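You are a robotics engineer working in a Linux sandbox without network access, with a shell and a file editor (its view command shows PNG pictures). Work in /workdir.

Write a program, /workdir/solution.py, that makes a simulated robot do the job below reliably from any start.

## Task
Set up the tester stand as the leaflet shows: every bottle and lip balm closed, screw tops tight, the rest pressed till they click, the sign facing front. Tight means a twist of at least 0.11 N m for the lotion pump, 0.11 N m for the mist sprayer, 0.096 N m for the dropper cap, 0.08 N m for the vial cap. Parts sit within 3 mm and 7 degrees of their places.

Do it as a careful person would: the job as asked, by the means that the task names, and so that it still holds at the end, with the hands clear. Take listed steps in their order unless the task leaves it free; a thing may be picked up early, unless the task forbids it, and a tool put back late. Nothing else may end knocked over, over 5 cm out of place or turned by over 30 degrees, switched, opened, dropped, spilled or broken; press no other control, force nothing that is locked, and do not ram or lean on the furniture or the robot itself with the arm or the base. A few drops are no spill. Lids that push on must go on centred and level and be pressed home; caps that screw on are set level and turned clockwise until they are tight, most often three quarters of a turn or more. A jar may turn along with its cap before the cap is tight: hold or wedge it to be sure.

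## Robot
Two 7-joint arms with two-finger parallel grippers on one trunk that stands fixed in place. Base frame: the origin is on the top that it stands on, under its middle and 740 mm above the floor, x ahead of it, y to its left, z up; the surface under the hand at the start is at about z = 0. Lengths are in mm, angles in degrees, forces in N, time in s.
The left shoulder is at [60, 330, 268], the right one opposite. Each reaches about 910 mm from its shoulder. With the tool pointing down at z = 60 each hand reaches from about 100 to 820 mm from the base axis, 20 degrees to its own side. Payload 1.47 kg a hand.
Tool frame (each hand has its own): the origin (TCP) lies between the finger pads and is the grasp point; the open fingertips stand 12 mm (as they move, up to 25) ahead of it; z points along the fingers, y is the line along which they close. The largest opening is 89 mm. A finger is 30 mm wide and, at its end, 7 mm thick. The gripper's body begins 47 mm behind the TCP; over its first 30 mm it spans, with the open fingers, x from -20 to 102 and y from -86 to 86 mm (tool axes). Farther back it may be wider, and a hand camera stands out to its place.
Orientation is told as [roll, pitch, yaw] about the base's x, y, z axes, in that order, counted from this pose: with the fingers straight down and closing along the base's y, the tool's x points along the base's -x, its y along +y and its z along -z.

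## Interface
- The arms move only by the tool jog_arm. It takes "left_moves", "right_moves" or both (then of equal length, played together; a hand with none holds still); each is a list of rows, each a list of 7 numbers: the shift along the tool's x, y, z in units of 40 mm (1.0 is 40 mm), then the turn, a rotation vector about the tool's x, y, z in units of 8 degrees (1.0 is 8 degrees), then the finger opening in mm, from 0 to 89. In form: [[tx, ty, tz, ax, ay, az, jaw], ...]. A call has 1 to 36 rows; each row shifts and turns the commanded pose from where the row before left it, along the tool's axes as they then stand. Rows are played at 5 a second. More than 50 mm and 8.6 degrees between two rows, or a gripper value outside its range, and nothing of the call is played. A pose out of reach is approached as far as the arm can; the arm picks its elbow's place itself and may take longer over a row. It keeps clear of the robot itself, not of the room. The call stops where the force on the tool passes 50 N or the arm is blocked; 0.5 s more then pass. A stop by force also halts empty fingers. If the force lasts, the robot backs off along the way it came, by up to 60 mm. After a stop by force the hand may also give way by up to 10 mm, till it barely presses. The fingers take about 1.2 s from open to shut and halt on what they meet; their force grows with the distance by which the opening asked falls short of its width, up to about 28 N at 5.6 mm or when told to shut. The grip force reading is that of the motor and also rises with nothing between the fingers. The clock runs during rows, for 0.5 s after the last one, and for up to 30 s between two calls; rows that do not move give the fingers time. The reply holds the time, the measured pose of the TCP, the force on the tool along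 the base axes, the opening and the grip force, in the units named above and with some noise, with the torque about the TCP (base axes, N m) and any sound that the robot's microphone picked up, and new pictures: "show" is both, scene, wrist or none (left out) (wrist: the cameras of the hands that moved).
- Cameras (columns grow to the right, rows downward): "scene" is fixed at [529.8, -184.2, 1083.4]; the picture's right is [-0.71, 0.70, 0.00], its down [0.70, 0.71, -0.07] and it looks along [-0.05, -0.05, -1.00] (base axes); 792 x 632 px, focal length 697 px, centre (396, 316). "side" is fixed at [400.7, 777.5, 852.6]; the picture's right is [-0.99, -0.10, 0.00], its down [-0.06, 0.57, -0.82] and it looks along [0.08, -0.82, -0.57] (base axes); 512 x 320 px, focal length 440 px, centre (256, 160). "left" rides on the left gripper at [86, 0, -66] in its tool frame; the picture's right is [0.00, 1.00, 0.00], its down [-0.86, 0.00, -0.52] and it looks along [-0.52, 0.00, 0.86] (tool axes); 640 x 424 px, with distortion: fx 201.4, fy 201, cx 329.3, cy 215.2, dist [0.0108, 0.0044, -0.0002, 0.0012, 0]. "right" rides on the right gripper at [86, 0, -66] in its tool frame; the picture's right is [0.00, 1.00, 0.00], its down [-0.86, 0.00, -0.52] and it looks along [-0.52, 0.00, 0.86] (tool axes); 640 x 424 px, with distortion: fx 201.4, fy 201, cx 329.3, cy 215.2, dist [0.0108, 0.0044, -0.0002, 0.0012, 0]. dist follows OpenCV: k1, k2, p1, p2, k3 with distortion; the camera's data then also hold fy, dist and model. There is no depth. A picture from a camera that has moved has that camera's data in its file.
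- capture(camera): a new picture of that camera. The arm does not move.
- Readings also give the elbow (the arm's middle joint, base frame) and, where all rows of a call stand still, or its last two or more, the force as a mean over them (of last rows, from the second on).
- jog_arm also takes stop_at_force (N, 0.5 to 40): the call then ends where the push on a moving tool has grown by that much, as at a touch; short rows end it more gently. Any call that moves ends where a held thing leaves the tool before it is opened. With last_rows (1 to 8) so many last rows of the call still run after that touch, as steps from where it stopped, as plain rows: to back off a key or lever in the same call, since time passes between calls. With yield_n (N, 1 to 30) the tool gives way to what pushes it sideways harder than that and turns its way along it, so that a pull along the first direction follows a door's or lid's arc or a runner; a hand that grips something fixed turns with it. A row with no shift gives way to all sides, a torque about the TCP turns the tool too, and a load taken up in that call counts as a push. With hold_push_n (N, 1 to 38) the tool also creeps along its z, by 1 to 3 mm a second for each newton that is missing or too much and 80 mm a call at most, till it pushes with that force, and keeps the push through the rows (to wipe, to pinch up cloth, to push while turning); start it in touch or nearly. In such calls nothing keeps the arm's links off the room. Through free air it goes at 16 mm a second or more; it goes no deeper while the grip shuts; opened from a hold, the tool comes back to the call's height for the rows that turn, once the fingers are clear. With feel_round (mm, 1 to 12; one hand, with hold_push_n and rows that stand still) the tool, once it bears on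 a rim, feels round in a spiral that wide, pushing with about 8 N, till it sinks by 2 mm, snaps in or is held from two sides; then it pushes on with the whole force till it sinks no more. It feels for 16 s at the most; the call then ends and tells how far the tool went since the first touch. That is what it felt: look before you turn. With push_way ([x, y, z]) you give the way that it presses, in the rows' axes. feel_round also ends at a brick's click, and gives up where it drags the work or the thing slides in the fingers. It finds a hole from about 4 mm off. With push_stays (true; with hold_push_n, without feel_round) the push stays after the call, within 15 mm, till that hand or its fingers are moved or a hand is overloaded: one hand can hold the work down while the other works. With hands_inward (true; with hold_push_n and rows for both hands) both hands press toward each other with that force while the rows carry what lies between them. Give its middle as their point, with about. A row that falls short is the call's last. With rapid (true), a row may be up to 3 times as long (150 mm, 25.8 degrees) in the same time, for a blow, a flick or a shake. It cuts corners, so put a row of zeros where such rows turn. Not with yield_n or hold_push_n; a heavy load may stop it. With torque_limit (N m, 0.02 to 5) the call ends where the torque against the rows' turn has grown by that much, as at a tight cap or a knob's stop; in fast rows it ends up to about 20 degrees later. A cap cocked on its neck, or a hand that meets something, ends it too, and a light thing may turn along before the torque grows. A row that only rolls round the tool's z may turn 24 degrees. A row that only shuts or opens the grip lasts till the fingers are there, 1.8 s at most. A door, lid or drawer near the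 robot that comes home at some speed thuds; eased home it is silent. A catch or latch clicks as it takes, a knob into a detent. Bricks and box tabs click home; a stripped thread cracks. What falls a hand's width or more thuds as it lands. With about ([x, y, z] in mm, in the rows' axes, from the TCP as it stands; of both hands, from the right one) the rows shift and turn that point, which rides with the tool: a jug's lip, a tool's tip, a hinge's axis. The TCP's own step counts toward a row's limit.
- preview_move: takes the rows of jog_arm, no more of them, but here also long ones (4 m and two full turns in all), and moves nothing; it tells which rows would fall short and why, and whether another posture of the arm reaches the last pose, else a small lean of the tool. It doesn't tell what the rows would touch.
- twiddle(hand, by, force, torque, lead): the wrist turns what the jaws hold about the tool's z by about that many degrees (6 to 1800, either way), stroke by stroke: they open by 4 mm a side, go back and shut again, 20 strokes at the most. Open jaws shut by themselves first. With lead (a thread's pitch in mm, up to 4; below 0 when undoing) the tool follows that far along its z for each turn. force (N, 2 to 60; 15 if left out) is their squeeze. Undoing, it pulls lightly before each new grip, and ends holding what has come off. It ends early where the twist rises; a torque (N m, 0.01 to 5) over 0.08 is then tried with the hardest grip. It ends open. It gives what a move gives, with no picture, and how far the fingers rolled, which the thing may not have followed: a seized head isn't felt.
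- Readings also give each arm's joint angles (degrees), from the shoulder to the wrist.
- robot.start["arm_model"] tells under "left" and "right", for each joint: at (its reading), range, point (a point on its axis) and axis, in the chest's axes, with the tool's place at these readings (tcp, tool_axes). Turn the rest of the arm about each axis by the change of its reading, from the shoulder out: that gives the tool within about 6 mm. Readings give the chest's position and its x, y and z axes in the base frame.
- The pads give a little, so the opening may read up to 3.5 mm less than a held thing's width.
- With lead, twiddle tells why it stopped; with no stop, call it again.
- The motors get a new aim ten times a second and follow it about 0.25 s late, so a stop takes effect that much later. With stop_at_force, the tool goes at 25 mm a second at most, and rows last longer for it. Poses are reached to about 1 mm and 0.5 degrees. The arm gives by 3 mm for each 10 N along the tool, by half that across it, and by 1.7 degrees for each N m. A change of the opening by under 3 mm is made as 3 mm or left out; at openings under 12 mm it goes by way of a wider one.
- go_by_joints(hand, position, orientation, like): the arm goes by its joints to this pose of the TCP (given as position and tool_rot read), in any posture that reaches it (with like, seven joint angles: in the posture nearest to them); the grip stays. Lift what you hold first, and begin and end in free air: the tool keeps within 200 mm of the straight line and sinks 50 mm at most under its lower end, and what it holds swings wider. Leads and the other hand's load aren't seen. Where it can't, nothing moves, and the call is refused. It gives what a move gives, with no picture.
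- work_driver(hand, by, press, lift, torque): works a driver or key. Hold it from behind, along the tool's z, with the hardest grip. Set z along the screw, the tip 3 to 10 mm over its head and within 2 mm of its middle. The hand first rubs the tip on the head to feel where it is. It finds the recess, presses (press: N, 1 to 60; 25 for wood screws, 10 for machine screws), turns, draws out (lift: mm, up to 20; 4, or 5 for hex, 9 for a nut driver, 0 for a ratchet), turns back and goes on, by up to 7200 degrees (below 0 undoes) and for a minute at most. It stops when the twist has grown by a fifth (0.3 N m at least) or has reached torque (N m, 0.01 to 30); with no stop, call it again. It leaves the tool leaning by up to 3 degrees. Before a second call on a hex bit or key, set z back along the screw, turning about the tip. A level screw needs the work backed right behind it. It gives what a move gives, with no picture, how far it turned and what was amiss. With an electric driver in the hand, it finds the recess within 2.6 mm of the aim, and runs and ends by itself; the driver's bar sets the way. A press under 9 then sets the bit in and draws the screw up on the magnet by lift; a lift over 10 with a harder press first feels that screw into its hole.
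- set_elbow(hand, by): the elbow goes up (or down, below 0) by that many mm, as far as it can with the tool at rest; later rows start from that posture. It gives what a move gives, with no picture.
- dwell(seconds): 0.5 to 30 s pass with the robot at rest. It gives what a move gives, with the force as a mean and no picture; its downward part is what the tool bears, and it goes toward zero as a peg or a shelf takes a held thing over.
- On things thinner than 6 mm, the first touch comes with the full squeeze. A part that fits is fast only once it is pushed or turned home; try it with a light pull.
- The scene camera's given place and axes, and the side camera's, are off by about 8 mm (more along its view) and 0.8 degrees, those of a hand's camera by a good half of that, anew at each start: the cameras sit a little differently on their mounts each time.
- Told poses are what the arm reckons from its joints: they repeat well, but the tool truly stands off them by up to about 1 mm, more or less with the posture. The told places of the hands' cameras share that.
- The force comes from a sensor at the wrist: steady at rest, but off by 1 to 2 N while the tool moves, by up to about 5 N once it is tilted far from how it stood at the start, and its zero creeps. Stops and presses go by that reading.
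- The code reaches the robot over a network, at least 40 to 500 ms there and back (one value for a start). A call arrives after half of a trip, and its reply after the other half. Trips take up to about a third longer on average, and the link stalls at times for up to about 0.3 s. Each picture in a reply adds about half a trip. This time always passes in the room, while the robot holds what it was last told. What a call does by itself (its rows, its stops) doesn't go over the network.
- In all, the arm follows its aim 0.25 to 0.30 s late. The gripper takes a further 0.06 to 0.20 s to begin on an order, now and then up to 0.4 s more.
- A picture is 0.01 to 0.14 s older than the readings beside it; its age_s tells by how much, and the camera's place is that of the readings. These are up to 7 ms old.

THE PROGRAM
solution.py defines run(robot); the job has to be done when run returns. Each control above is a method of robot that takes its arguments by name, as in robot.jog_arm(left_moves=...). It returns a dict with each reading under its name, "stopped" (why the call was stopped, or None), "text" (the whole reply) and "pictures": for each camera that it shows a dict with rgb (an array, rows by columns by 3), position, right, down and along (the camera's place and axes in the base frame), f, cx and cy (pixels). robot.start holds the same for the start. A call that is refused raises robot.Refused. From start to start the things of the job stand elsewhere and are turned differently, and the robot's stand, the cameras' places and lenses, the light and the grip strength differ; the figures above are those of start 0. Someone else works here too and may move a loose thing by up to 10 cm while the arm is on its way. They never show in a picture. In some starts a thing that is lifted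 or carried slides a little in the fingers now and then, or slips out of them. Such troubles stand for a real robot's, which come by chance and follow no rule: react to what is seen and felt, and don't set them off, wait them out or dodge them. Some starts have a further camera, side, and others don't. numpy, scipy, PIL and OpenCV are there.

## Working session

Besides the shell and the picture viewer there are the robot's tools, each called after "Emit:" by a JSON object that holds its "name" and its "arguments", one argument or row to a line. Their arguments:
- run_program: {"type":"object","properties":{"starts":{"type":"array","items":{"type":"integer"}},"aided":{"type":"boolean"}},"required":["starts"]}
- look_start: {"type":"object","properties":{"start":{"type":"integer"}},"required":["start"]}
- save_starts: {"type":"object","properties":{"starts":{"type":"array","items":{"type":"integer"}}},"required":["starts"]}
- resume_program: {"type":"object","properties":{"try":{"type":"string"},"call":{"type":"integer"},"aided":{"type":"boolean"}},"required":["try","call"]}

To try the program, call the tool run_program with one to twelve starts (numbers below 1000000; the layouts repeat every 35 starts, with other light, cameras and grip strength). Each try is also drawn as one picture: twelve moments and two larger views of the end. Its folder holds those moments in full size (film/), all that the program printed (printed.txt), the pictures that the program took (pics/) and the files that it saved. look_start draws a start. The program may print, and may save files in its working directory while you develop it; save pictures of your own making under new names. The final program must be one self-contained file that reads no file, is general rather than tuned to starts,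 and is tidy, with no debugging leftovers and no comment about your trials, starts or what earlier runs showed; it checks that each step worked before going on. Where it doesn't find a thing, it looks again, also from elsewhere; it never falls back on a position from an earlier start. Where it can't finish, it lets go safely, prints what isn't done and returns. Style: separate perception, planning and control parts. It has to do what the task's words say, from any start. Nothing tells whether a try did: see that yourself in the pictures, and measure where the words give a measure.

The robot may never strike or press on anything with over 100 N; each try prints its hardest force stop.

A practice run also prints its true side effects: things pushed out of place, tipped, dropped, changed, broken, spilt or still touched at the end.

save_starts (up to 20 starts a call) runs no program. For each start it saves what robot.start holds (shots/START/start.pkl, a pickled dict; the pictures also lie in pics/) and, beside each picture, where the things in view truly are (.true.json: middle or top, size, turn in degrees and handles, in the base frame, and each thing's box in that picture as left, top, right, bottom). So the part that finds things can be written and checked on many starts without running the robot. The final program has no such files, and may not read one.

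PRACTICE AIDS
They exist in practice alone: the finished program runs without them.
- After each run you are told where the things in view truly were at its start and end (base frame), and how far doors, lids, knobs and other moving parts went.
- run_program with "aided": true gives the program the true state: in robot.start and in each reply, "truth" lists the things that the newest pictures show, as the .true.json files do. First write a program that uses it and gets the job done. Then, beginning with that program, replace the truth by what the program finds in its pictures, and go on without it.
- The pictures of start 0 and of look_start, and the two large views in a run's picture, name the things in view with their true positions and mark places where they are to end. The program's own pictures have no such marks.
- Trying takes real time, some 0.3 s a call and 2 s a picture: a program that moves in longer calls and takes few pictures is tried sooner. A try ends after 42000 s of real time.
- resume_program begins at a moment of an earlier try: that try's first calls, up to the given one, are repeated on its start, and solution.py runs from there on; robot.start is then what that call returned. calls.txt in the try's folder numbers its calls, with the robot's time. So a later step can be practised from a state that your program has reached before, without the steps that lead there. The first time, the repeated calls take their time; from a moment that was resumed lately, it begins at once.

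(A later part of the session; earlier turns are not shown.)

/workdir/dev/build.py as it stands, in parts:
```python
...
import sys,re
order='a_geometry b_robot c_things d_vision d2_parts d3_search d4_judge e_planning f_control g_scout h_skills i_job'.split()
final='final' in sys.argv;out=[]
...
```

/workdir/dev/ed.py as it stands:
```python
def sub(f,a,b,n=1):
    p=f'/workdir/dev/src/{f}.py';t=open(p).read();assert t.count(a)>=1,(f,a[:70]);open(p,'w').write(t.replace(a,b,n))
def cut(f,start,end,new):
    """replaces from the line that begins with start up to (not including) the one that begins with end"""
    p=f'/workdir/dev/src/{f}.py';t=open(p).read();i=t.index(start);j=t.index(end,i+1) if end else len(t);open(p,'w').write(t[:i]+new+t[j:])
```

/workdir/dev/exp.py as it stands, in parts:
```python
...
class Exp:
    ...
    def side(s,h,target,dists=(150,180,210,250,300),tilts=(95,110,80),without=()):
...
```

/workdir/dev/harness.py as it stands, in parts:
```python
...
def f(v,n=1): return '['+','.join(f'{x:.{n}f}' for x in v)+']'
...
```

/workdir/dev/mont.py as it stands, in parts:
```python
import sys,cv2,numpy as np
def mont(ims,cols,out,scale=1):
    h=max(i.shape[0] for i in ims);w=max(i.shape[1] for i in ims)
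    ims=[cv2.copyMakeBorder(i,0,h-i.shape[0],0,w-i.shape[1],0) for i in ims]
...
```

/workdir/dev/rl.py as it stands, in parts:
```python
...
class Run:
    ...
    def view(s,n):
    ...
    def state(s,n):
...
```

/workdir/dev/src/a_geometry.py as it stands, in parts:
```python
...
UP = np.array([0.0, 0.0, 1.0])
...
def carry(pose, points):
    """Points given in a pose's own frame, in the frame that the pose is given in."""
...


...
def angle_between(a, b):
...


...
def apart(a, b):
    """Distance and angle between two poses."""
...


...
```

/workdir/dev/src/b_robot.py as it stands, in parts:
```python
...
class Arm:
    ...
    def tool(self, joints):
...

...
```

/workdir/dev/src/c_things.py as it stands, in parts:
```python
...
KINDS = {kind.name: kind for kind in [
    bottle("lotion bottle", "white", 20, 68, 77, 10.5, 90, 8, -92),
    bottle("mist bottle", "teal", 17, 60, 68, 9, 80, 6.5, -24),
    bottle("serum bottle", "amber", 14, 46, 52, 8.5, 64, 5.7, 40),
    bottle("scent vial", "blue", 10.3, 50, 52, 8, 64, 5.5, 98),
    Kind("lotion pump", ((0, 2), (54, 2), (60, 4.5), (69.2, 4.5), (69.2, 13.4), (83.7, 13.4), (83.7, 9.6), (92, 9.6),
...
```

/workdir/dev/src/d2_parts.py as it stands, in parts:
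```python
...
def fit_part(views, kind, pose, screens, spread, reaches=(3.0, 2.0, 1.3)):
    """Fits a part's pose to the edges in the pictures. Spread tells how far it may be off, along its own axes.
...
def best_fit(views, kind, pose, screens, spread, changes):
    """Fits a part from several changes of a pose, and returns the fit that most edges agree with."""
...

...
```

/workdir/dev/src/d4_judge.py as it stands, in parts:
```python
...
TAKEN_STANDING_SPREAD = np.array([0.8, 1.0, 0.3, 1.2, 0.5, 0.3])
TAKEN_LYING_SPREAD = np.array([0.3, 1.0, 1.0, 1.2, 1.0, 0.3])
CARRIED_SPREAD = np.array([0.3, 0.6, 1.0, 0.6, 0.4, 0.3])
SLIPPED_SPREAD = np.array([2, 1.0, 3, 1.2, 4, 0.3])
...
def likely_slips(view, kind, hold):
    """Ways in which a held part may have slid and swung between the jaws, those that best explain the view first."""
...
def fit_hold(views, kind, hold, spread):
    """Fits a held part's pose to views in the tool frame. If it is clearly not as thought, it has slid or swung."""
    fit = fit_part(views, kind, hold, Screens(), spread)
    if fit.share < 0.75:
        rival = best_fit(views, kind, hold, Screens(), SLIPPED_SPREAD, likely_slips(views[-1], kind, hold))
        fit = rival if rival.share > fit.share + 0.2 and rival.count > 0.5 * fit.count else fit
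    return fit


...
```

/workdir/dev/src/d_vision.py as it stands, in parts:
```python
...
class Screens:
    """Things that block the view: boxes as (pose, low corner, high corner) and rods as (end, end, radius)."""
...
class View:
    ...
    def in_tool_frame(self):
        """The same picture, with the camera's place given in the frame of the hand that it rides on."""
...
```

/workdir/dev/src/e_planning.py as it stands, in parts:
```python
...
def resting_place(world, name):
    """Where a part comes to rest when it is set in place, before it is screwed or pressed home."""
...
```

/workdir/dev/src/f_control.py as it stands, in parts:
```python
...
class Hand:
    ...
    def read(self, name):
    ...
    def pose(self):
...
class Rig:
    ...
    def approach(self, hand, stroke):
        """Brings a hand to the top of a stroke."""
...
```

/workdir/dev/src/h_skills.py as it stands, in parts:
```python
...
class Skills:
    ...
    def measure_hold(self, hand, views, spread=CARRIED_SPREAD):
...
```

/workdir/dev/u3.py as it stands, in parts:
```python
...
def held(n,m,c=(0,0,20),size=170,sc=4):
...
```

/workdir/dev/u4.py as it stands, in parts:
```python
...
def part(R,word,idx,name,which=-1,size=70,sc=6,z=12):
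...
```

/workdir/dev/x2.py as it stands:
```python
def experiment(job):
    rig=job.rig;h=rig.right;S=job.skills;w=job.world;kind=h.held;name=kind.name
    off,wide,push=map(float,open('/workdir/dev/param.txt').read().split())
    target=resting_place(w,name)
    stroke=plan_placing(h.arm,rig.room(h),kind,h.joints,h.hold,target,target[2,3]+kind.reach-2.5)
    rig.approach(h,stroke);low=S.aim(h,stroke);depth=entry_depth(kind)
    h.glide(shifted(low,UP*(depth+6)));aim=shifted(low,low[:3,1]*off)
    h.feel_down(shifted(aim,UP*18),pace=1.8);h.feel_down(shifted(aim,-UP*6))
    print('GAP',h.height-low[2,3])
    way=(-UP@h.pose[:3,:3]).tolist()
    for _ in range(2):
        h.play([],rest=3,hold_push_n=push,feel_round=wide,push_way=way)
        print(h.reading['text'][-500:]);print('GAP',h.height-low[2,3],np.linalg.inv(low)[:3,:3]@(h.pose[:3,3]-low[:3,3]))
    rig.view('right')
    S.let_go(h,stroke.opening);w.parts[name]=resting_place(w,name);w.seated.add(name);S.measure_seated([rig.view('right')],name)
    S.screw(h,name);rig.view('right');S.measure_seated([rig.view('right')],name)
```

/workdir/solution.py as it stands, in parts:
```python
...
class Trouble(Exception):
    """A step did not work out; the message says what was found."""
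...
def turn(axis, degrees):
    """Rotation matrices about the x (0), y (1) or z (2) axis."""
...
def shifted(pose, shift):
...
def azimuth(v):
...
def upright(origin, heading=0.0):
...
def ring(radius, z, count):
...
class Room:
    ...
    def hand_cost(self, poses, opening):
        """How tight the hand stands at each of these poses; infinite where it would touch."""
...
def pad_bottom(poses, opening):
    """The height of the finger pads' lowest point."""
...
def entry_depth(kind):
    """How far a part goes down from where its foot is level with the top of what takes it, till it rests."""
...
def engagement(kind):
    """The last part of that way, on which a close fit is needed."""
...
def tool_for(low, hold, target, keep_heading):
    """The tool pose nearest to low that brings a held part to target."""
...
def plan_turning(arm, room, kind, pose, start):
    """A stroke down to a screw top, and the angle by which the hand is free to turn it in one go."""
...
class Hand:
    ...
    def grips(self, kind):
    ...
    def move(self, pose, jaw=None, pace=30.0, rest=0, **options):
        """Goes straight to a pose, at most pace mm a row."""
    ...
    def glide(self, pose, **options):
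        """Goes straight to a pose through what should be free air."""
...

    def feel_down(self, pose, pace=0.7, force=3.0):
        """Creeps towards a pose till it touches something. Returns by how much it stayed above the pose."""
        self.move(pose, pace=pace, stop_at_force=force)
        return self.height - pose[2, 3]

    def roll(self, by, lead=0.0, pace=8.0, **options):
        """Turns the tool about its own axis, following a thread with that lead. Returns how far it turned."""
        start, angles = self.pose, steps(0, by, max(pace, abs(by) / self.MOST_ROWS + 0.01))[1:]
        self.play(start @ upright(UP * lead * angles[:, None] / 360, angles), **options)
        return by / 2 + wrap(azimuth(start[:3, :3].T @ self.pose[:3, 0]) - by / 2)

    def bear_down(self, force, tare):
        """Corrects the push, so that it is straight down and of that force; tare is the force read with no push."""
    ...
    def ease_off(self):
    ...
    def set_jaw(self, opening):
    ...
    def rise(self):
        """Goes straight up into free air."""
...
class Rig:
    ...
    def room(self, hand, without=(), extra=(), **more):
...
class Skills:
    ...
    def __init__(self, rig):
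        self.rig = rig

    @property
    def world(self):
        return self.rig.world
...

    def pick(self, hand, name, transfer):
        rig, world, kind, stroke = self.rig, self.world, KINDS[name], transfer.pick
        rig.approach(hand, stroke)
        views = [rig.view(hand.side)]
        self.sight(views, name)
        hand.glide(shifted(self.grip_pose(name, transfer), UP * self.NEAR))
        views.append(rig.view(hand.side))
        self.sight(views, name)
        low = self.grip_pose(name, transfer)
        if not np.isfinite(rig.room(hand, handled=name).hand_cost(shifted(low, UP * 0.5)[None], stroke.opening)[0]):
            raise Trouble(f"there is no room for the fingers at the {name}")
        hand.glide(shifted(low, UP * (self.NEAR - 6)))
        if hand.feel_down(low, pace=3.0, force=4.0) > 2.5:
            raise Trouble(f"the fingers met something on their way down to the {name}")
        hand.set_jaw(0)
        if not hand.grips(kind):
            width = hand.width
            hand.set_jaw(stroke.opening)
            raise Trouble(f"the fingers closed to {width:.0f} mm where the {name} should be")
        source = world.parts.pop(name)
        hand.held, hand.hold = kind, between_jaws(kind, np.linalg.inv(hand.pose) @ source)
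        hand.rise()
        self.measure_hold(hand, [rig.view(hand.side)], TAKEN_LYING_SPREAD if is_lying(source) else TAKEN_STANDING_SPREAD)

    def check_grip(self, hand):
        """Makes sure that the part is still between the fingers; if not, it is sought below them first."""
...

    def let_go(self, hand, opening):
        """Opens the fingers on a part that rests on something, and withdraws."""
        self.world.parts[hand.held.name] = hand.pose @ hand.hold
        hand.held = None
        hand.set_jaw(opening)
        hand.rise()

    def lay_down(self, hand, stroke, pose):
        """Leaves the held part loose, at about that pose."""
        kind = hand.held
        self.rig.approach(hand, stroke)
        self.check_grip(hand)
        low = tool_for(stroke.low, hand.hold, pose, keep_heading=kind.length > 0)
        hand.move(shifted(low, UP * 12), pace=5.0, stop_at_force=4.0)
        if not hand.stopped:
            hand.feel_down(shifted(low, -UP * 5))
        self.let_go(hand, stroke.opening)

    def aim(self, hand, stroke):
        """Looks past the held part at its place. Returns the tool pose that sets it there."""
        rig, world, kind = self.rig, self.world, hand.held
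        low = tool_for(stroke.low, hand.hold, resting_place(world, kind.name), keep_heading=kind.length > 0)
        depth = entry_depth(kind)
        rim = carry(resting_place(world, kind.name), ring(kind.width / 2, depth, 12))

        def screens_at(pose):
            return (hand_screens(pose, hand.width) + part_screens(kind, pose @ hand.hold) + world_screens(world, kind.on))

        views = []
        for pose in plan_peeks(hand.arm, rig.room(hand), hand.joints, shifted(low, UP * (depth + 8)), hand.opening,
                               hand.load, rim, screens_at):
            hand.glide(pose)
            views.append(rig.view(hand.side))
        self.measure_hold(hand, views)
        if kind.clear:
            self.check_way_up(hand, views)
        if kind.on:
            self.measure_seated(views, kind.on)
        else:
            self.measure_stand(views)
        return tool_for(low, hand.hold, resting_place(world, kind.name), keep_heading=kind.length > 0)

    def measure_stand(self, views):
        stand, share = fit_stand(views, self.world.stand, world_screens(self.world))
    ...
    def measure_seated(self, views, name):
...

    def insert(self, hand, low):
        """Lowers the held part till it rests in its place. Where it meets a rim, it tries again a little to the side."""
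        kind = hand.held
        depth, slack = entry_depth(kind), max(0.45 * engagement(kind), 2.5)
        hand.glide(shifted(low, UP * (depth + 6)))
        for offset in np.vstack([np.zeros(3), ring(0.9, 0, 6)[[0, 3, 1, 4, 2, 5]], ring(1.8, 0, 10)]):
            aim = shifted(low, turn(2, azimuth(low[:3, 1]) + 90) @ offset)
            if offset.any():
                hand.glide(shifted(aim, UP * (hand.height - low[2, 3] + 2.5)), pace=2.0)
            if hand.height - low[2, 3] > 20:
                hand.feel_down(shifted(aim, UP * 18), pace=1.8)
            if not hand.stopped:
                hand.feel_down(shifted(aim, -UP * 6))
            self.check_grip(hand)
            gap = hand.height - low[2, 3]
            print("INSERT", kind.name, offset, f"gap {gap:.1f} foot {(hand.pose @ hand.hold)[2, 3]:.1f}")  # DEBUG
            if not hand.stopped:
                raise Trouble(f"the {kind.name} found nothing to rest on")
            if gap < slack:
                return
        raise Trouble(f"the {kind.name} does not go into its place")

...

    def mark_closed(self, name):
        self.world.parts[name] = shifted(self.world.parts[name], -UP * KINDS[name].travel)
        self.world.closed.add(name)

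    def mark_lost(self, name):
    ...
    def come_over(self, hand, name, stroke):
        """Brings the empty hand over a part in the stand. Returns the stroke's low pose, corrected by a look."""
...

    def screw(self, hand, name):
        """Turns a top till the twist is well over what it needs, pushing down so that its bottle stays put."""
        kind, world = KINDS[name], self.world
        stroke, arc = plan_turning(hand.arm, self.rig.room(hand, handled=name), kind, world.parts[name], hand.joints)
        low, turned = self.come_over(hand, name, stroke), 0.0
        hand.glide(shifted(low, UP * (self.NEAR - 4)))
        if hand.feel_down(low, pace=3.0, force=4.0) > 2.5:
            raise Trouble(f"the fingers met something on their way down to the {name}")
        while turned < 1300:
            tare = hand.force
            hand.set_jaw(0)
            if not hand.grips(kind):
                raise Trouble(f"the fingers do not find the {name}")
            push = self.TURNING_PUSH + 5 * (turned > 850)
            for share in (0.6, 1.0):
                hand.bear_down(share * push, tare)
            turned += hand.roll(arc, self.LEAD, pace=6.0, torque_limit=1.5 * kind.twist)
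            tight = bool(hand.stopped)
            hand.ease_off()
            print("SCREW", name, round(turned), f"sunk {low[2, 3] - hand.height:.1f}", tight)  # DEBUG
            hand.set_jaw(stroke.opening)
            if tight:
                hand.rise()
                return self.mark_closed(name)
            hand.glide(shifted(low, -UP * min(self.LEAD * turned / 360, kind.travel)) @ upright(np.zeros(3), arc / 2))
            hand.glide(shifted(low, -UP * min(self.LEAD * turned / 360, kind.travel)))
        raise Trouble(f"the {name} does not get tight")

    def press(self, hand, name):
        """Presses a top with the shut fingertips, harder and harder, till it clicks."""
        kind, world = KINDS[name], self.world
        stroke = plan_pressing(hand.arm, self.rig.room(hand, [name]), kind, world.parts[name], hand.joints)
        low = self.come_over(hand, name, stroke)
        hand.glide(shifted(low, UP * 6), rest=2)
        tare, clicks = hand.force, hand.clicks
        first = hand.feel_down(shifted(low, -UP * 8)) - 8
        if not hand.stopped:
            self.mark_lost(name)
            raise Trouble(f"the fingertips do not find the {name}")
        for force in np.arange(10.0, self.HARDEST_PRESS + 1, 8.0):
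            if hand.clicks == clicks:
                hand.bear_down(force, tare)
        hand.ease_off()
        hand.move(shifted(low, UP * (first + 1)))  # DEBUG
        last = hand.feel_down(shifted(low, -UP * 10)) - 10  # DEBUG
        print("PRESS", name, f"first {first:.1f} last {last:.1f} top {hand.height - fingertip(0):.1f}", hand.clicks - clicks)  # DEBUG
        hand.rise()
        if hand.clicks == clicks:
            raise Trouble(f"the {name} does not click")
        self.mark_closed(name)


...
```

View /workdir/pics/m.png

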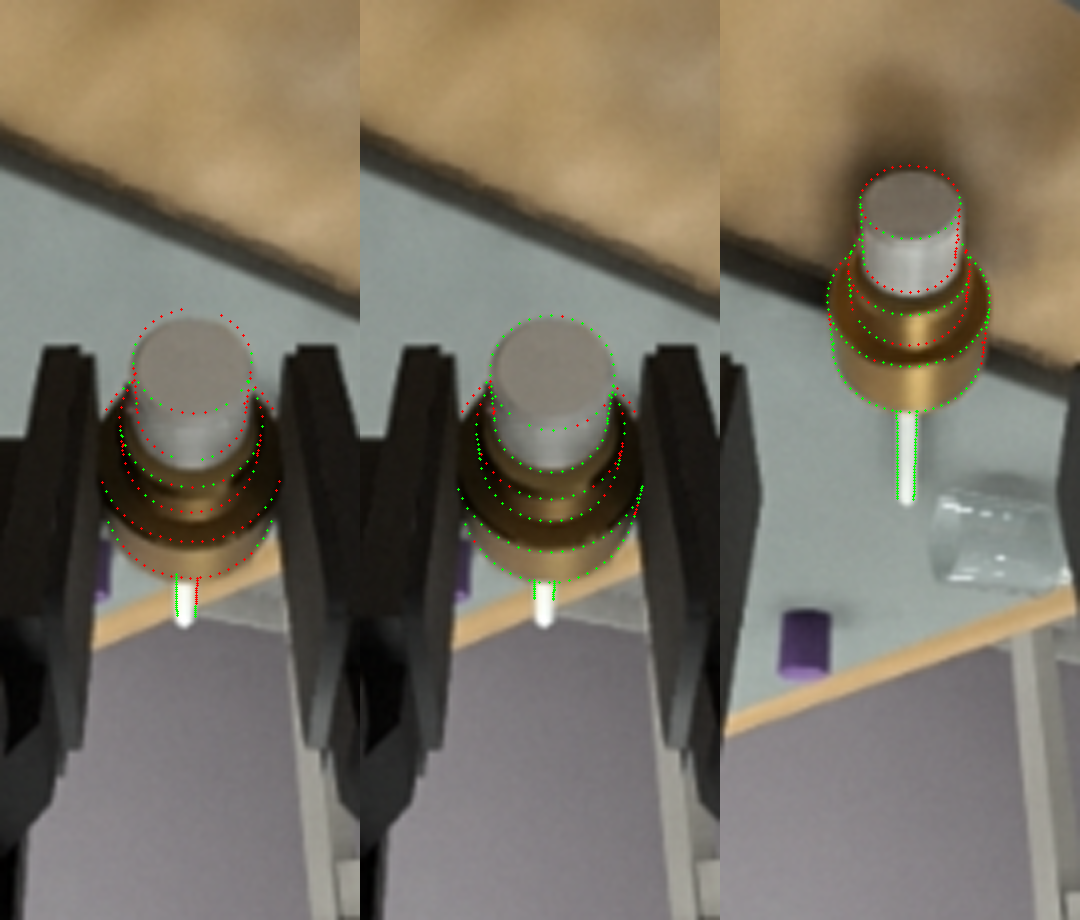

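```bash
cd /workdir/dev; cat > w6.py <<'E'
from rl import *
for run,n in(('024_start5',203),('024_start8',195),('024_start1',236),('024_start5',154)):
    R=Run(run);w,H=R.state(n);H=H['right'];v=R.view(n).in_tool_frame();k=KINDS[H['held']]
    d=lambda f:f"{f.share:.2f} n{f.count} {carry(np.linalg.inv(H['hold'])@f.pose,UP*k.middle)-UP*k.middle} {angle_between(f.pose[:3,2],H['hold'][:3,2]):.1f}"
    print(k.name,[d(fit_part([v],k,H['hold'],Screens(),np.array(s))) for s in([.3,1,1,1.2,1,.3],[1,1,.5,1.2,1.5,.3],[1.5,1,.7,1.2,2.5,.3])],'|',d(best_fit([v],k,H['hold'],Screens(),SLIPPED_SPREAD,likely_slips(v,k,H['hold']))))
E
python w6.py
```

```text
lotion pump ['0.59 n263 [ 0.3  0.  -1.1] 0.7', '0.62 n268 [ 0.9 -0.  -0.1] 0.5', '0.65 n268 [ 0.9 -0.  -0.1] 0.5'] | 0.85 n265 [ 2.  -0.2  3.5] 3.1
lotion pump ['0.73 n288 [-0.   0.5  0.4] 1.0', '0.75 n288 [-0.3  0.5  0.2] 1.2', '0.75 n288 [-0.2  0.5  0.2] 1.3'] | 0.76 n287 [-0.6  0.5 -0.1] 1.6
dropper cap ['0.73 n164 [ 0.  -0.3  0.3] 0.2', '0.72 n163 [ 0.1 -0.2  0.2] 0.3', '0.76 n161 [ 0.4 -0.2  0.4] 0.6'] | 0.83 n166 [ 4.2 -0.3  4.2] 5.9
scent vial ['0.36 n136 [0.  0.2 0. ] 0.5', '0.36 n135 [0.1 0.2 0. ] 0.7', '0.35 n135 [ 0.4  0.2 -0. ] 1.3'] | 0.76 n148 [-2.5  0.7  3.1] 1.6
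```

```bash
cd /workdir/dev; cat > e4.py <<'E'
from ed import *
sub('d4_judge','TAKEN_LYING_SPREAD = np.array([0.3, 1.0, 1.0, 1.2, 1.0, 0.3])','TAKEN_LYING_SPREAD = np.array([1.0, 1.0, 0.7, 1.2, 1.5, 0.3])')
sub('d4_judge','if fit.share < 0.75:','if fit.share < 0.55:')
sub('d4_judge','fit.share + 0.2 and','fit.share + 0.25 and')
E
python e4.py; echo "024_start5 203" > resume.txt
python - <<'E'
t=open('/workdir/dev/x2.py').read()
t=t.replace("    target=resting_place(w,name)\n","""    target=resting_place(w,name);S.measure_hold(h,[rig.view('right')],TAKEN_LYING_SPREAD)
    play=h.play;st={'cmd':None}
    def play2(poses,*a,**k):
        before=h.pose;play(poses,*a,**k)
        if len(poses):
            if st['cmd'] is not None: st['cmd']=st['cmd']@np.linalg.inv(before)@poses[-1]
            print('   miss',h.pose[:3,3]-poses[-1][:3,3],round(apart(h.pose,poses[-1])[1],2),'cmd',h.pose[:3,3]-st['cmd'][:3,3],Rotation.from_matrix(h.pose[:3,:3]@st['cmd'][:3,:3].T).as_rotvec(degrees=True).round(2).tolist())
        if h.stopped: st['cmd']=h.pose
    h.play=play2
""").replace("rig.approach(h,stroke);low","rig.approach(h,stroke);st['cmd']=h.arm.tool(stroke.joints);low").replace("kind.reach-2.5","kind.reach-4")
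open('/workdir/dev/x2.py','w').write(t)
E
python build.py x2.py
```

```text
2804 lines
```

Emit:
{"name": "resume_program", "arguments": {
  "try": "024_start5",
  "call": 204
}}

```text
start 5: the program ran to its end; ended at 507 s after 53 calls; force stops 0; side effects: none; picture: runs/030_start5/film.png
truly, at the start (base frame, mm): lotion bottle middle [590.0, -527.0, 53.0], turned 135.0 degrees; mist bottle middle [640.0, -576.0, 48.0], turned 135.0 degrees; serum bottle middle [693.0, -611.0, 40.0], turned 14.0 degrees; scent vial middle [834.0, -572.0, 10.0], turned -131.0 degrees; lip balm tube middle [798.0, -442.0, 38.0], turned 29.0 degrees; lip balm tube middle [620.0, -653.0, 30.0], turned 87.0 degrees; lip balm tube middle [766.0, -612.0, 30.0], turned 140.0 degrees; lip balm tube middle [716.0, -359.0, 38.0], turned -141.0 degrees; header sign middle [431.0, -417.0, 63.0], turned 135.0 degrees; lotion pump middle [307.0, -41.0, 13.0], turned 80.0 degrees; wide clear cover middle [195.0, -84.0, 14.0], turned -169.0 degrees; mist sprayer middle [274.0, -218.0, 60.0], turned 135.0 degrees; slim clear cover middle [377.0, -32.0, 19.0], turned -31.0 degrees; dropper cap middle [297.0, -296.0, 20.0], turned 16.0 degrees; roller insert middle [212.0, -139.0, 15.0], turned -61.0 degrees; vial cap middle [270.0, -172.0, 19.0], turned -121.0 degrees
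truly, at the end (base frame, mm): lotion bottle middle [569.0, -409.0, 79.0], turned 128.0 degrees; mist bottle middle [521.0, -360.0, 74.0], turned -155.0 degrees; serum bottle middle [476.0, -316.0, 66.0], turned 45.0 degrees; scent vial middle [435.0, -274.0, 66.0], turned 119.0 degrees; lip balm tube middle [798.0, -442.0, 38.0], turned 29.0 degrees; lip balm tube middle [620.0, -653.0, 30.0], turned 87.0 degrees; lip balm tube middle [766.0, -612.0, 30.0], turned 140.0 degrees; lip balm tube middle [716.0, -359.0, 38.0], turned -141.0 degrees; header sign middle [431.0, -417.0, 63.0], turned 135.0 degrees; lotion pump middle [569.0, -409.0, 97.0], turned 126.0 degrees; wide clear cover middle [195.0, -84.0, 14.0], turned -169.0 degrees; mist sprayer middle [274.0, -218.0, 60.0], turned 135.0 degrees; slim clear cover middle [377.0, -32.0, 19.0], turned -31.0 degrees; dropper cap middle [297.0, -296.0, 20.0], turned 16.0 degrees; roller insert middle [212.0, -139.0, 15.0], turned -61.0 degrees; vial cap middle [270.0, -172.0, 19.0], turned -121.0 degrees
Not done: mist sprayer, dropper cap, roller insert, wide cover, slim cover, vial cap, pink tube, yellow tube, green tube, purple tube, pink cap, yellow cap, green cap, purple cap, sign.
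CPU 2 WALL 450 calls 53
```

```bash
cd /workdir/dev; grep -v "^#.*pic" ../runs/030_start5/out.txt | cut -c1-300 | head -64
```

```text
HOLD 0.66 n262 d0.68 [-0.1  0.1  0.1] 1.1
#2 363s R go_by_j dq0 q[23,17,-4,116,-71,85,133]  p[566.3,-392.3,235.1] r[0,74,100] F[1.0,-0.2,1.7] M[0.260,0.100,-0.140] w26.5 g28 
#3 364s R jog1  p[566.6,-391.3,223.9] r[1,74,101] F[0.9,-0.1,1.9] M[0.310,0.100,-0.130] w26.5 g28 
   miss [-0.2  0.4 -0.2] 0.21 cmd [-0.3 -0.2 -0.2] [-0.01, 0.13, -0.24]
#5 365s R jog1  p[570.3,-408.8,223.6] r[1,74,101] F[0.5,0.2,1.8] M[0.260,0.070,-0.090] w26.5 g28 
   miss [ 0.   0.5 -0.5] 0.18 cmd [-0.3  0.4 -0.7] [0.01, 0.01, -0.11]
HOLD 0.75 n515 d0.54 [-0.5 -0.   0.2] 0.3
SEATED lotion bottle 0.88 n192 d0.40 [0.3 1.  0. ] [-91.7  15.9  34. ]
#7 366s R jog1  p[566.9,-391.6,220.4] r[0,74,101] F[1.0,0.0,1.6] M[0.240,0.090,-0.140] w26.5 g28 
   miss [-0.1 -0.9  0.7] 0.17 cmd [-0.4 -0.6 -0. ] [-0.11, -0.01, 0.01]
#8 374s R jog36 {'stop_at_force': 3.0} p[567.1,-390.7,156.1] r[1,74,101] F[0.9,-0.2,2.0] M[0.310,0.100,-0.120] w26.5 g28 
   miss [ 2.2  0.4 -1.3] 0.18 cmd [ 1.8 -0.3 -1.3] [-0.23, 0.0, 0.14]
#9 380s R jog33 {'stop_at_force': 3.0} p[565.4,-391.0,142.9] r[0,74,101] F[1.1,0.0,2.8] M[0.270,0.110,-0.170] w26.5 g28 STOP23 touch
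   miss [0.5 0.1 9.5] 0.25 cmd [ 2.3 -0.4  8.2] [-0.35, -0.02, 0.36]
GAP 3.504177112553151
#10 397s R jog3 {'hold_push_n': 8.0, 'feel_round': 4.0, 'push_way': [-0.9593139745400576, -0.0024638627458017305, 0.2823307061453423]} p[563.3,-391.4,137.5] r[-0,74,102] F[8.2,-0.8,8.0] M[0.170,-0.430,-0.060] w26.5 g28 the right tool went since the first touch: [-2.8, 0.0, -5.2]
.8]
right_contact_force: [8.2, -0.8, 8.0]
right_mean force: [1.07, -0.48, 9.4]
right_moment: [0.17, -0.43, -0.06]
right_grip_width: 26.5
right_grip_force: 27.8
right_joint angles: [23.1, 27.2, -4.4, 118.5, -74.1, 78.9, 145.1]
right_elbow: [227.9, -263.1, 505.0]
right joints allow a turn about the tool's z of: [30.0, -320.0]
the right tool went since the first touch: [-2.8, 0.0, -5.2]
chest position: [-0.1, -0.0, 267.9]
chest axes: [[1.0, 0.0, 0.0001], [0.0, 1.0, -0.0001], [-0.0001, 0.0001, 1.0]]
GAP -1.8958228874468546 [-1.8  3.8  0.6]
#11 414s R jog3 {'hold_push_n': 8.0, 'feel_round': 4.0, 'push_way': [-0.9593139745400576, -0.0024638627458017305, 0.2823307061453423]} p[565.6,-392.4,136.3] r[2,74,102] F[2.6,1.1,9.8] M[0.350,-0.070,-0.120] w26.5 g28 the right tool went since the first touch: [2.4, -1.0, -0.9]
2.2]
right_contact_force: [2.6, 1.1, 9.8]
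right_mean force: [3.73, 0.28, 9.77]
right_moment: [0.35, -0.07, -0.12]
right_grip_width: 26.5
right_grip_force: 28.1
right_joint angles: [23.2, 29.0, -4.8, 115.6, -71.5, 80.2, 143.4]
right_elbow: [234.0, -260.1, 499.0]
right joints allow a turn about the tool's z of: [30.0, -320.0]
the right tool went since the first touch: [2.4, -1.0, -0.9]
chest position: [-0.1, -0.0, 267.9]
chest axes: [[1.0, 0.0, 0.0001], [0.0, 1.0, -0.0001], [-0.0001, 0.0001, 1.0]]
GAP -3.095822887446843 [-2.6  1.7  2.3]
#13 416s R jog1  p[565.6,-392.4,136.3] r[2,74,102] F[0.8,0.4,2.1] M[0.280,0.100,-0.140] w44.5 g0 
#14 418s R jog4  p[564.5,-392.7,231.6] r[4,74,105] F[0.7,-0.1,1.6] M[0.250,0.090,-0.100] w44.5 g0 
   miss [-1.1 -0.3 -3.5] 1.48 cmd [  0.   -1.5 -10.1] [-0.24, 1.05, 0.95]
SEATED lotion pump 0.87 n214 d0.41 [-1.1 -0.6  0. ] [-91.3  17.1  49.7]
#16 419s R jog1  p[564.8,-392.7,231.4] r[4,74,105] F[0.7,0.0,1.8] M[0.270,0.090,-0.110] w35.5 g0 
#17 423s R go_by_j dq5 q[9,11,-19,109,4,61,-22]  p[569.7,-409.3,202.8] r[0,-0,-170] F[-0.1,0.9,-0.2] M[-0.120,-0.010,-0.010] w35.5 g0 
#18 424s R jog1  p[568.8,-410.1,175.2] r[-0,0,-170] F[-0.2,0.5,0.1] M[-0.060,-0.030,-0.010] w35.5 g0 
   miss [-0.2 -0.5 -0.1] 0.51 cmd [ -0.2   6.9 -58.1] [46.56, 65.96, 75.92]
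SEATED lotion pump 0.67 n348 d0.49 [ 0.5 -0.9  0. ] [-92.3  17.4  49.8]
#20 426s R jog1  p[569.1,-410.6,171.2] r[0,0,-170] F[0.1,0.5,-0.1] M[-0.060,0.010,-0.020] w35.5 g0 
   miss [-0.4 -0.  -0.1] 0.49 cmd [  0.   10.4 -61.6] [46.0, 66.06, 75.91]
#21 428s R jog8 {'stop_at_force': 4.0} p[569.1,-410.5,146.7] r[-0,0,-170] F[-0.1,0.8,0.1] M[-0.110,-0.010,0.000] w35.5 g0 
   miss [-0.4  0.1 -0.6] 0.36 cmd [ -4.1  33.2 -79.8] [46.16, 66.04, 76.26]
#22 429s R jog1  p[569.2,-410.3,147.0] r[-0,0,-170] F[0.1,0.9,0.4] M[-0.110,0.030,-0.010] w26.5 g28 
#23 431s R jog6  p[569.0,-410.3,146.9] r[-0,0,-170] F[-0.5,1.4,9.1] M[-0.080,0.130,-0.010] w26.5 g28 
   miss [ 1.9 -0.4  6. ] 0.22 cmd [ -5.8  38.5 -75.9] [45.95, 65.91, 76.28]
#24 433s R jog5  p[569.0,-410.2,146.8] r[-0,1,-170] F[-0.7,1.7,16.2] M[-0.110,0.120,-0.010] w26.5 g28 
   miss [ 1.8 -0.3  4.9] 0.51 cmd [ -7.3  42.7 -72.9] [45.56, 65.51, 76.41]
#25 440s R jog30 {'torque_limit': 0.165} p[569.1,-410.9,145.1] r[0,-1,10] F[0.1,1.3,16.8] M[-0.160,-0.020,0.010] w26.5 g28 
   miss [ 0.1 -0.7 -0.2] 0.1 cmd [ -7.4  43.4 -74.2] [45.65, 65.47, 76.47]
#26 441s R jog3  p[569.6,-410.9,145.4] r[0,0,10] F[0.7,0.1,0.7] M[-0.100,-0.070,-0.010] w26.5 g28 
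```

```bash
cd /workdir/dev; for d in ../runs/023* ../runs/024*; do echo $d $(grep -o '^#[0-9]* [0-9]*s' $d/out.txt | tail -1) $(tail -1 $d/out.txt); done; grep "^SCREW\|^SEATED" ../runs/030_start5/out.txt; grep -c . ../runs/030_start5/out.txt; sed -n '/^#26 /,/^#33 /p' ../runs/030_start5/out.txt | grep '^#' | cut -c1-140
```

```text
../runs/023_start0 #1038 1574s CPU 182 WALL 2185 calls 1039
../runs/024_start1 #235 481s CPU 130 WALL 699 calls 245
../runs/024_start2 #36 76s CPU 49 WALL 159 calls 37
../runs/024_start3 #647 1024s CPU 171 WALL 1065 calls 648
../runs/024_start4 #50 126s CPU 53 WALL 202 calls 51
../runs/024_start5 #256 457s CPU 66 WALL 684 calls 257
../runs/024_start8 #196 321s CPU 59 WALL 488 calls 199
SEATED lotion bottle 0.88 n192 d0.40 [0.3 1.  0. ] [-91.7  15.9  34. ]
SEATED lotion pump 0.87 n214 d0.41 [-1.1 -0.6  0. ] [-91.3  17.1  49.7]
SEATED lotion pump 0.67 n348 d0.49 [ 0.5 -0.9  0. ] [-92.3  17.4  49.8]
SCREW lotion pump 180 sunk 1.9 False
SCREW lotion pump 360 sunk 3.5 False
SCREW lotion pump 540 sunk 4.0 False
SCREW lotion pump 708 sunk 6.8 True
SEATED lotion pump 0.86 n276 d0.48 [-0.2  0.8 -0. ] [-91.6  17.   43.5]
123
#26 441s R jog3  p[569.6,-410.9,145.4] r[0,0,10] F[0.7,0.1,0.7] M[-0.100,-0.070,-0.010] w26.5 g28 
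#27 442s R jog1  p[568.6,-410.5,145.2] r[0,0,10] F[0.3,0.6,-0.1] M[-0.070,0.060,-0.020] w35.5 g0 
#28 446s R jog12  p[569.8,-411.1,145.7] r[0,0,100] F[0.4,0.8,0.0] M[-0.100,0.080,-0.010] w35.5 g0 
#29 449s R jog12  p[570.3,-410.9,145.2] r[0,0,-170] F[0.3,1.1,0.2] M[-0.140,0.050,-0.010] w35.5 g0 
#30 450s R jog1  p[570.3,-410.9,145.1] r[0,0,-170] F[0.3,1.0,0.5] M[-0.130,0.050,-0.010] w26.5 g28 
#31 452s R jog6  p[569.8,-410.4,145.0] r[0,0,-170] F[0.0,1.1,7.8] M[-0.210,0.110,-0.020] w26.5 g28 
#32 454s R jog6  p[569.6,-410.2,144.9] r[0,1,-170] F[0.3,2.1,15.8] M[-0.200,0.140,-0.010] w26.5 g28 
#33 461s R jog30 {'torque_limit': 0.165} p[568.4,-410.5,142.8] r[0,-1,10] F[-3.7,1.6,18.7] M[-0.140,0.090,0.000] w26.5 g27 
```

```bash
cd /workdir/dev; cat > e5.py <<'E'
from ed import *
cut('f_control','    def feel_down(','    def roll(','''    def feel_down(self, pose, pace=0.7, force=3.0):
        """Creeps straight down to a pose till it touches something. Returns by how much it stayed above the pose."""
        drop = self.height - pose[2, 3]
        count = int(np.clip(drop / pace, 1, self.MOST_ROWS))
        self.play(shifted(pose, UP * np.linspace(drop, 0, count + 1)[1:, None]), stop_at_force=force)
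        return self.height - pose[2, 3]

    def feel_round(self, radius):
        """Slides what it holds about on the rim that it bears on, till that sinks in or is held from two sides."""
        self.play([], rest=3, hold_push_n=7.0, feel_round=radius, push_way=(-UP @ self.pose[:3, :3]).tolist())

''')
sub('h_skills','''        if not np.isfinite(rig.room(hand, handled=name).hand_cost(shifted(low, UP * 0.5)[None], stroke.opening)[0]):
''','''        free = np.isfinite(rig.room(hand, handled=name).hand_cost(shifted(low, UP * 0.5)[None], stroke.opening)[0])
        if not free and apart(low, stroke.low)[0] > 2.5:
''')
sub('h_skills','''        hand.glide(shifted(low, UP * (self.NEAR - 6)))
        if hand.feel_down(low, pace=3.0, force=4.0) > 2.5:
            raise Trouble(f"the fingers met something on their way down to the {name}")
        hand.set_jaw(0)
''','''        self.reach_round(hand, low, name)
        hand.set_jaw(0)
''')
sub('h_skills','''    def pick(self, hand, name, transfer):''','''    def reach_round(self, hand, low, name):
        """Lowers the open fingers on both sides of a part."""
        for height in (12.0, 0.0):
            if hand.feel_down(shifted(low, UP * height), pace=3.0, force=4.0) + height > 2.5 and hand.stopped:
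                raise Trouble(f"the fingers met something on their way down to the {name}")

    def pick(self, hand, name, transfer):''')
sub('h_skills','''        self.rig.approach(hand, stroke)
        self.check_grip(hand)
        low = tool_for(stroke.low, hand.hold, pose, keep_heading=kind.length > 0)
        hand.move(shifted(low, UP * 12), pace=5.0, stop_at_force=4.0)
''','''        self.bring(hand, stroke)
        low = tool_for(stroke.low, hand.hold, pose, keep_heading=kind.length > 0)
        hand.move(shifted(low, UP * 8), pace=5.0, stop_at_force=4.0)
''')
sub('h_skills','''    def let_go(self, hand, opening):''','''    def bring(self, hand, stroke):
        """Carries the held part to the top of a stroke, and looks whether it has slid on the way."""
        self.rig.approach(hand, stroke)
        self.measure_hold(hand, [self.rig.view(hand.side)])

    def let_go(self, hand, opening):''')
cut('h_skills','    def insert(','    def mark_closed','''    def lower(self, hand, low):
        """Lowers the held part towards the tool pose low till it meets something. Returns how far above low that is."""
        kind = hand.held
        force, pace = (3.0, 0.7) if kind.on else (6.0, 1.1)
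        for height, speed in ((engagement(kind) + 3, 2.5 * pace), (-6.0, pace)):
            if hand.height > low[2, 3] + height + 1.5:
                hand.feel_down(shifted(low, UP * height), speed, force)
                self.check_grip(hand)
                if hand.stopped:
                    print("INSERT", kind.name, f"gap {hand.height - low[2, 3]:.1f} foot {(hand.pose @ hand.hold)[2, 3]:.1f}", hand.pose[:2, 3] - low[:2, 3])  # DEBUG
                    return hand.height - low[2, 3]
        raise Trouble(f"the {kind.name} found nothing to rest on")

    def insert(self, hand, low):
        """Lowers the held part till it rests in its place. Where it meets a rim, it tries again a little to the side.

        A screw top is not lifted for that, since it would take its bottle along if it has caught the thread.
        """
        kind = hand.held
        slack = max(0.45 * engagement(kind), 2.5)
        hand.glide(shifted(low, UP * (entry_depth(kind) + 7)))
        if self.lower(hand, low) < slack:
            return
        self.measure_hold(hand, [self.rig.view(hand.side)])
        low = tool_for(low, hand.hold, resting_place(self.world, kind.name), keep_heading=kind.length > 0)
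        for offset in np.vstack([ring(1.0, 0, 6)[[3, 0, 2, 5, 4, 1]], ring(1.9, 0, 10), ring(2.8, 0, 12)]):
            gap = hand.height - low[2, 3]
            if gap < slack:
                return
            if kind.twist and gap < engagement(kind) + 4:
                return hand.feel_round(3.5)
            aim = shifted(low, turn(2, azimuth(low[:3, 1]) + 90) @ offset)
            hand.glide(shifted(hand.pose, UP * 3), pace=3.0)
            hand.glide(shifted(aim, UP * (gap + 3)), pace=2.0)
            self.lower(hand, aim)
        if hand.height - low[2, 3] >= slack:
            raise Trouble(f"the {kind.name} does not go into its place")

    def set_in_place(self, hand, stroke):
        rig, world, kind, name = self.rig, self.world, hand.held, hand.held.name
        self.bring(hand, stroke)
        low = self.aim(hand, stroke)
        clicks = hand.clicks
        self.insert(hand, low)
        self.let_go(hand, stroke.opening)
        world.parts[name], self.turned[name] = resting_place(world, name), 0.0
        world.seated.add(name)
        if hand.clicks > clicks and not kind.twist or not kind.on:
            self.mark_closed(name)
        try:
            self.measure_seated([rig.view(hand.side)], name)
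        except Trouble:
            self.mark_lost(name)
            raise

''')
sub('h_skills','''        low = tool_for(stroke.low, hand.hold, resting_place(world, kind.name), keep_heading=kind.length > 0)
        depth = entry_depth(kind)
''','''        low, depth = self.setting_pose(hand, stroke), entry_depth(kind)
''')
sub('h_skills','''        return tool_for(low, hand.hold, resting_place(world, kind.name), keep_heading=kind.length > 0)

''','''        return self.setting_pose(hand, stroke)

''')
sub('h_skills','''    def aim(self, hand, stroke):''','''    def setting_pose(self, hand, stroke):
        """Where the tool has to be to set the held part in place, as it is now held."""
        kind, target = hand.held, resting_place(self.world, hand.held.name)
        low = tool_for(stroke.low, hand.hold, target, keep_heading=kind.length > 0)
        free = np.isfinite(self.rig.room(hand).hand_cost(shifted(low, UP * 2.5)[None], stroke.opening)[0])
        distance, angle = apart(low, stroke.low)
        if pad_bottom(low, kind.width) < target[2, 3] + kind.reach - 3 or angle > 25 or not free and distance > 3:
            raise Trouble(f"the {kind.name} has shifted too far in the fingers")
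        return low

    def aim(self, hand, stroke):''')
sub('h_skills','''        self.rig = rig

''','''        self.rig = rig
        self.turned = {}                         # how far each top has been screwed since it was set on

''')
cut('h_skills','    def screw(','    def press(','''    def screw(self, hand, name):
        """Turns a top till the twist is well over what it needs, pushing down so that its bottle stays put.

        A top that binds before it has gone a turn is cocked; it is turned back to find its thread.
        """
        kind, world, turned, binds = KINDS[name], self.world, self.turned, 0
        stroke, arc = plan_turning(hand.arm, self.rig.room(hand, handled=name), kind, world.parts[name], hand.joints)
        low, limit = self.come_over(hand, name, stroke), turned[name] + 1300

        def grip_at(angle):
            return low @ upright(UP * np.clip(self.LEAD * turned[name] / 360, 0, kind.travel), angle)

        self.reach_round(hand, grip_at(0.0), name)
        while turned[name] < limit and binds < 4:
            tare = hand.force
            hand.set_jaw(0)
            if not hand.grips(kind):
                raise Trouble(f"the fingers do not find the {name}")
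            push = self.TURNING_PUSH + 5 * (turned[name] > 850)
            for share in (0.6, 1.0):
                hand.bear_down(share * push, tare)
            angle = hand.roll(arc, self.LEAD, pace=6.0, torque_limit=1.5 * kind.twist)
            stopped = bool(hand.stopped)
            hand.ease_off()
            turned[name] += angle
            print("SCREW", name, round(turned[name]), f"sunk {low[2, 3] - hand.height:.1f}", stopped)  # DEBUG
            tight = stopped and turned[name] > 360
            if stopped and not tight:
                binds, angle = binds + 1, angle + hand.roll(-angle - 10, self.LEAD, torque_limit=3 * kind.twist)
                turned[name] = max(turned[name] - arc, 0.0)
            hand.set_jaw(stroke.opening)
            if tight:
                hand.rise()
                return self.mark_closed(name)
            if angle > 100:
                hand.glide(grip_at(angle / 2))
            hand.glide(grip_at(0.0))
        raise Trouble(f"the {name} does not get tight")

''')
E
python e5.py; python build.py; python -m pyflakes ../solution.py 2>/dev/null | head
```

```text
2852 lines
```

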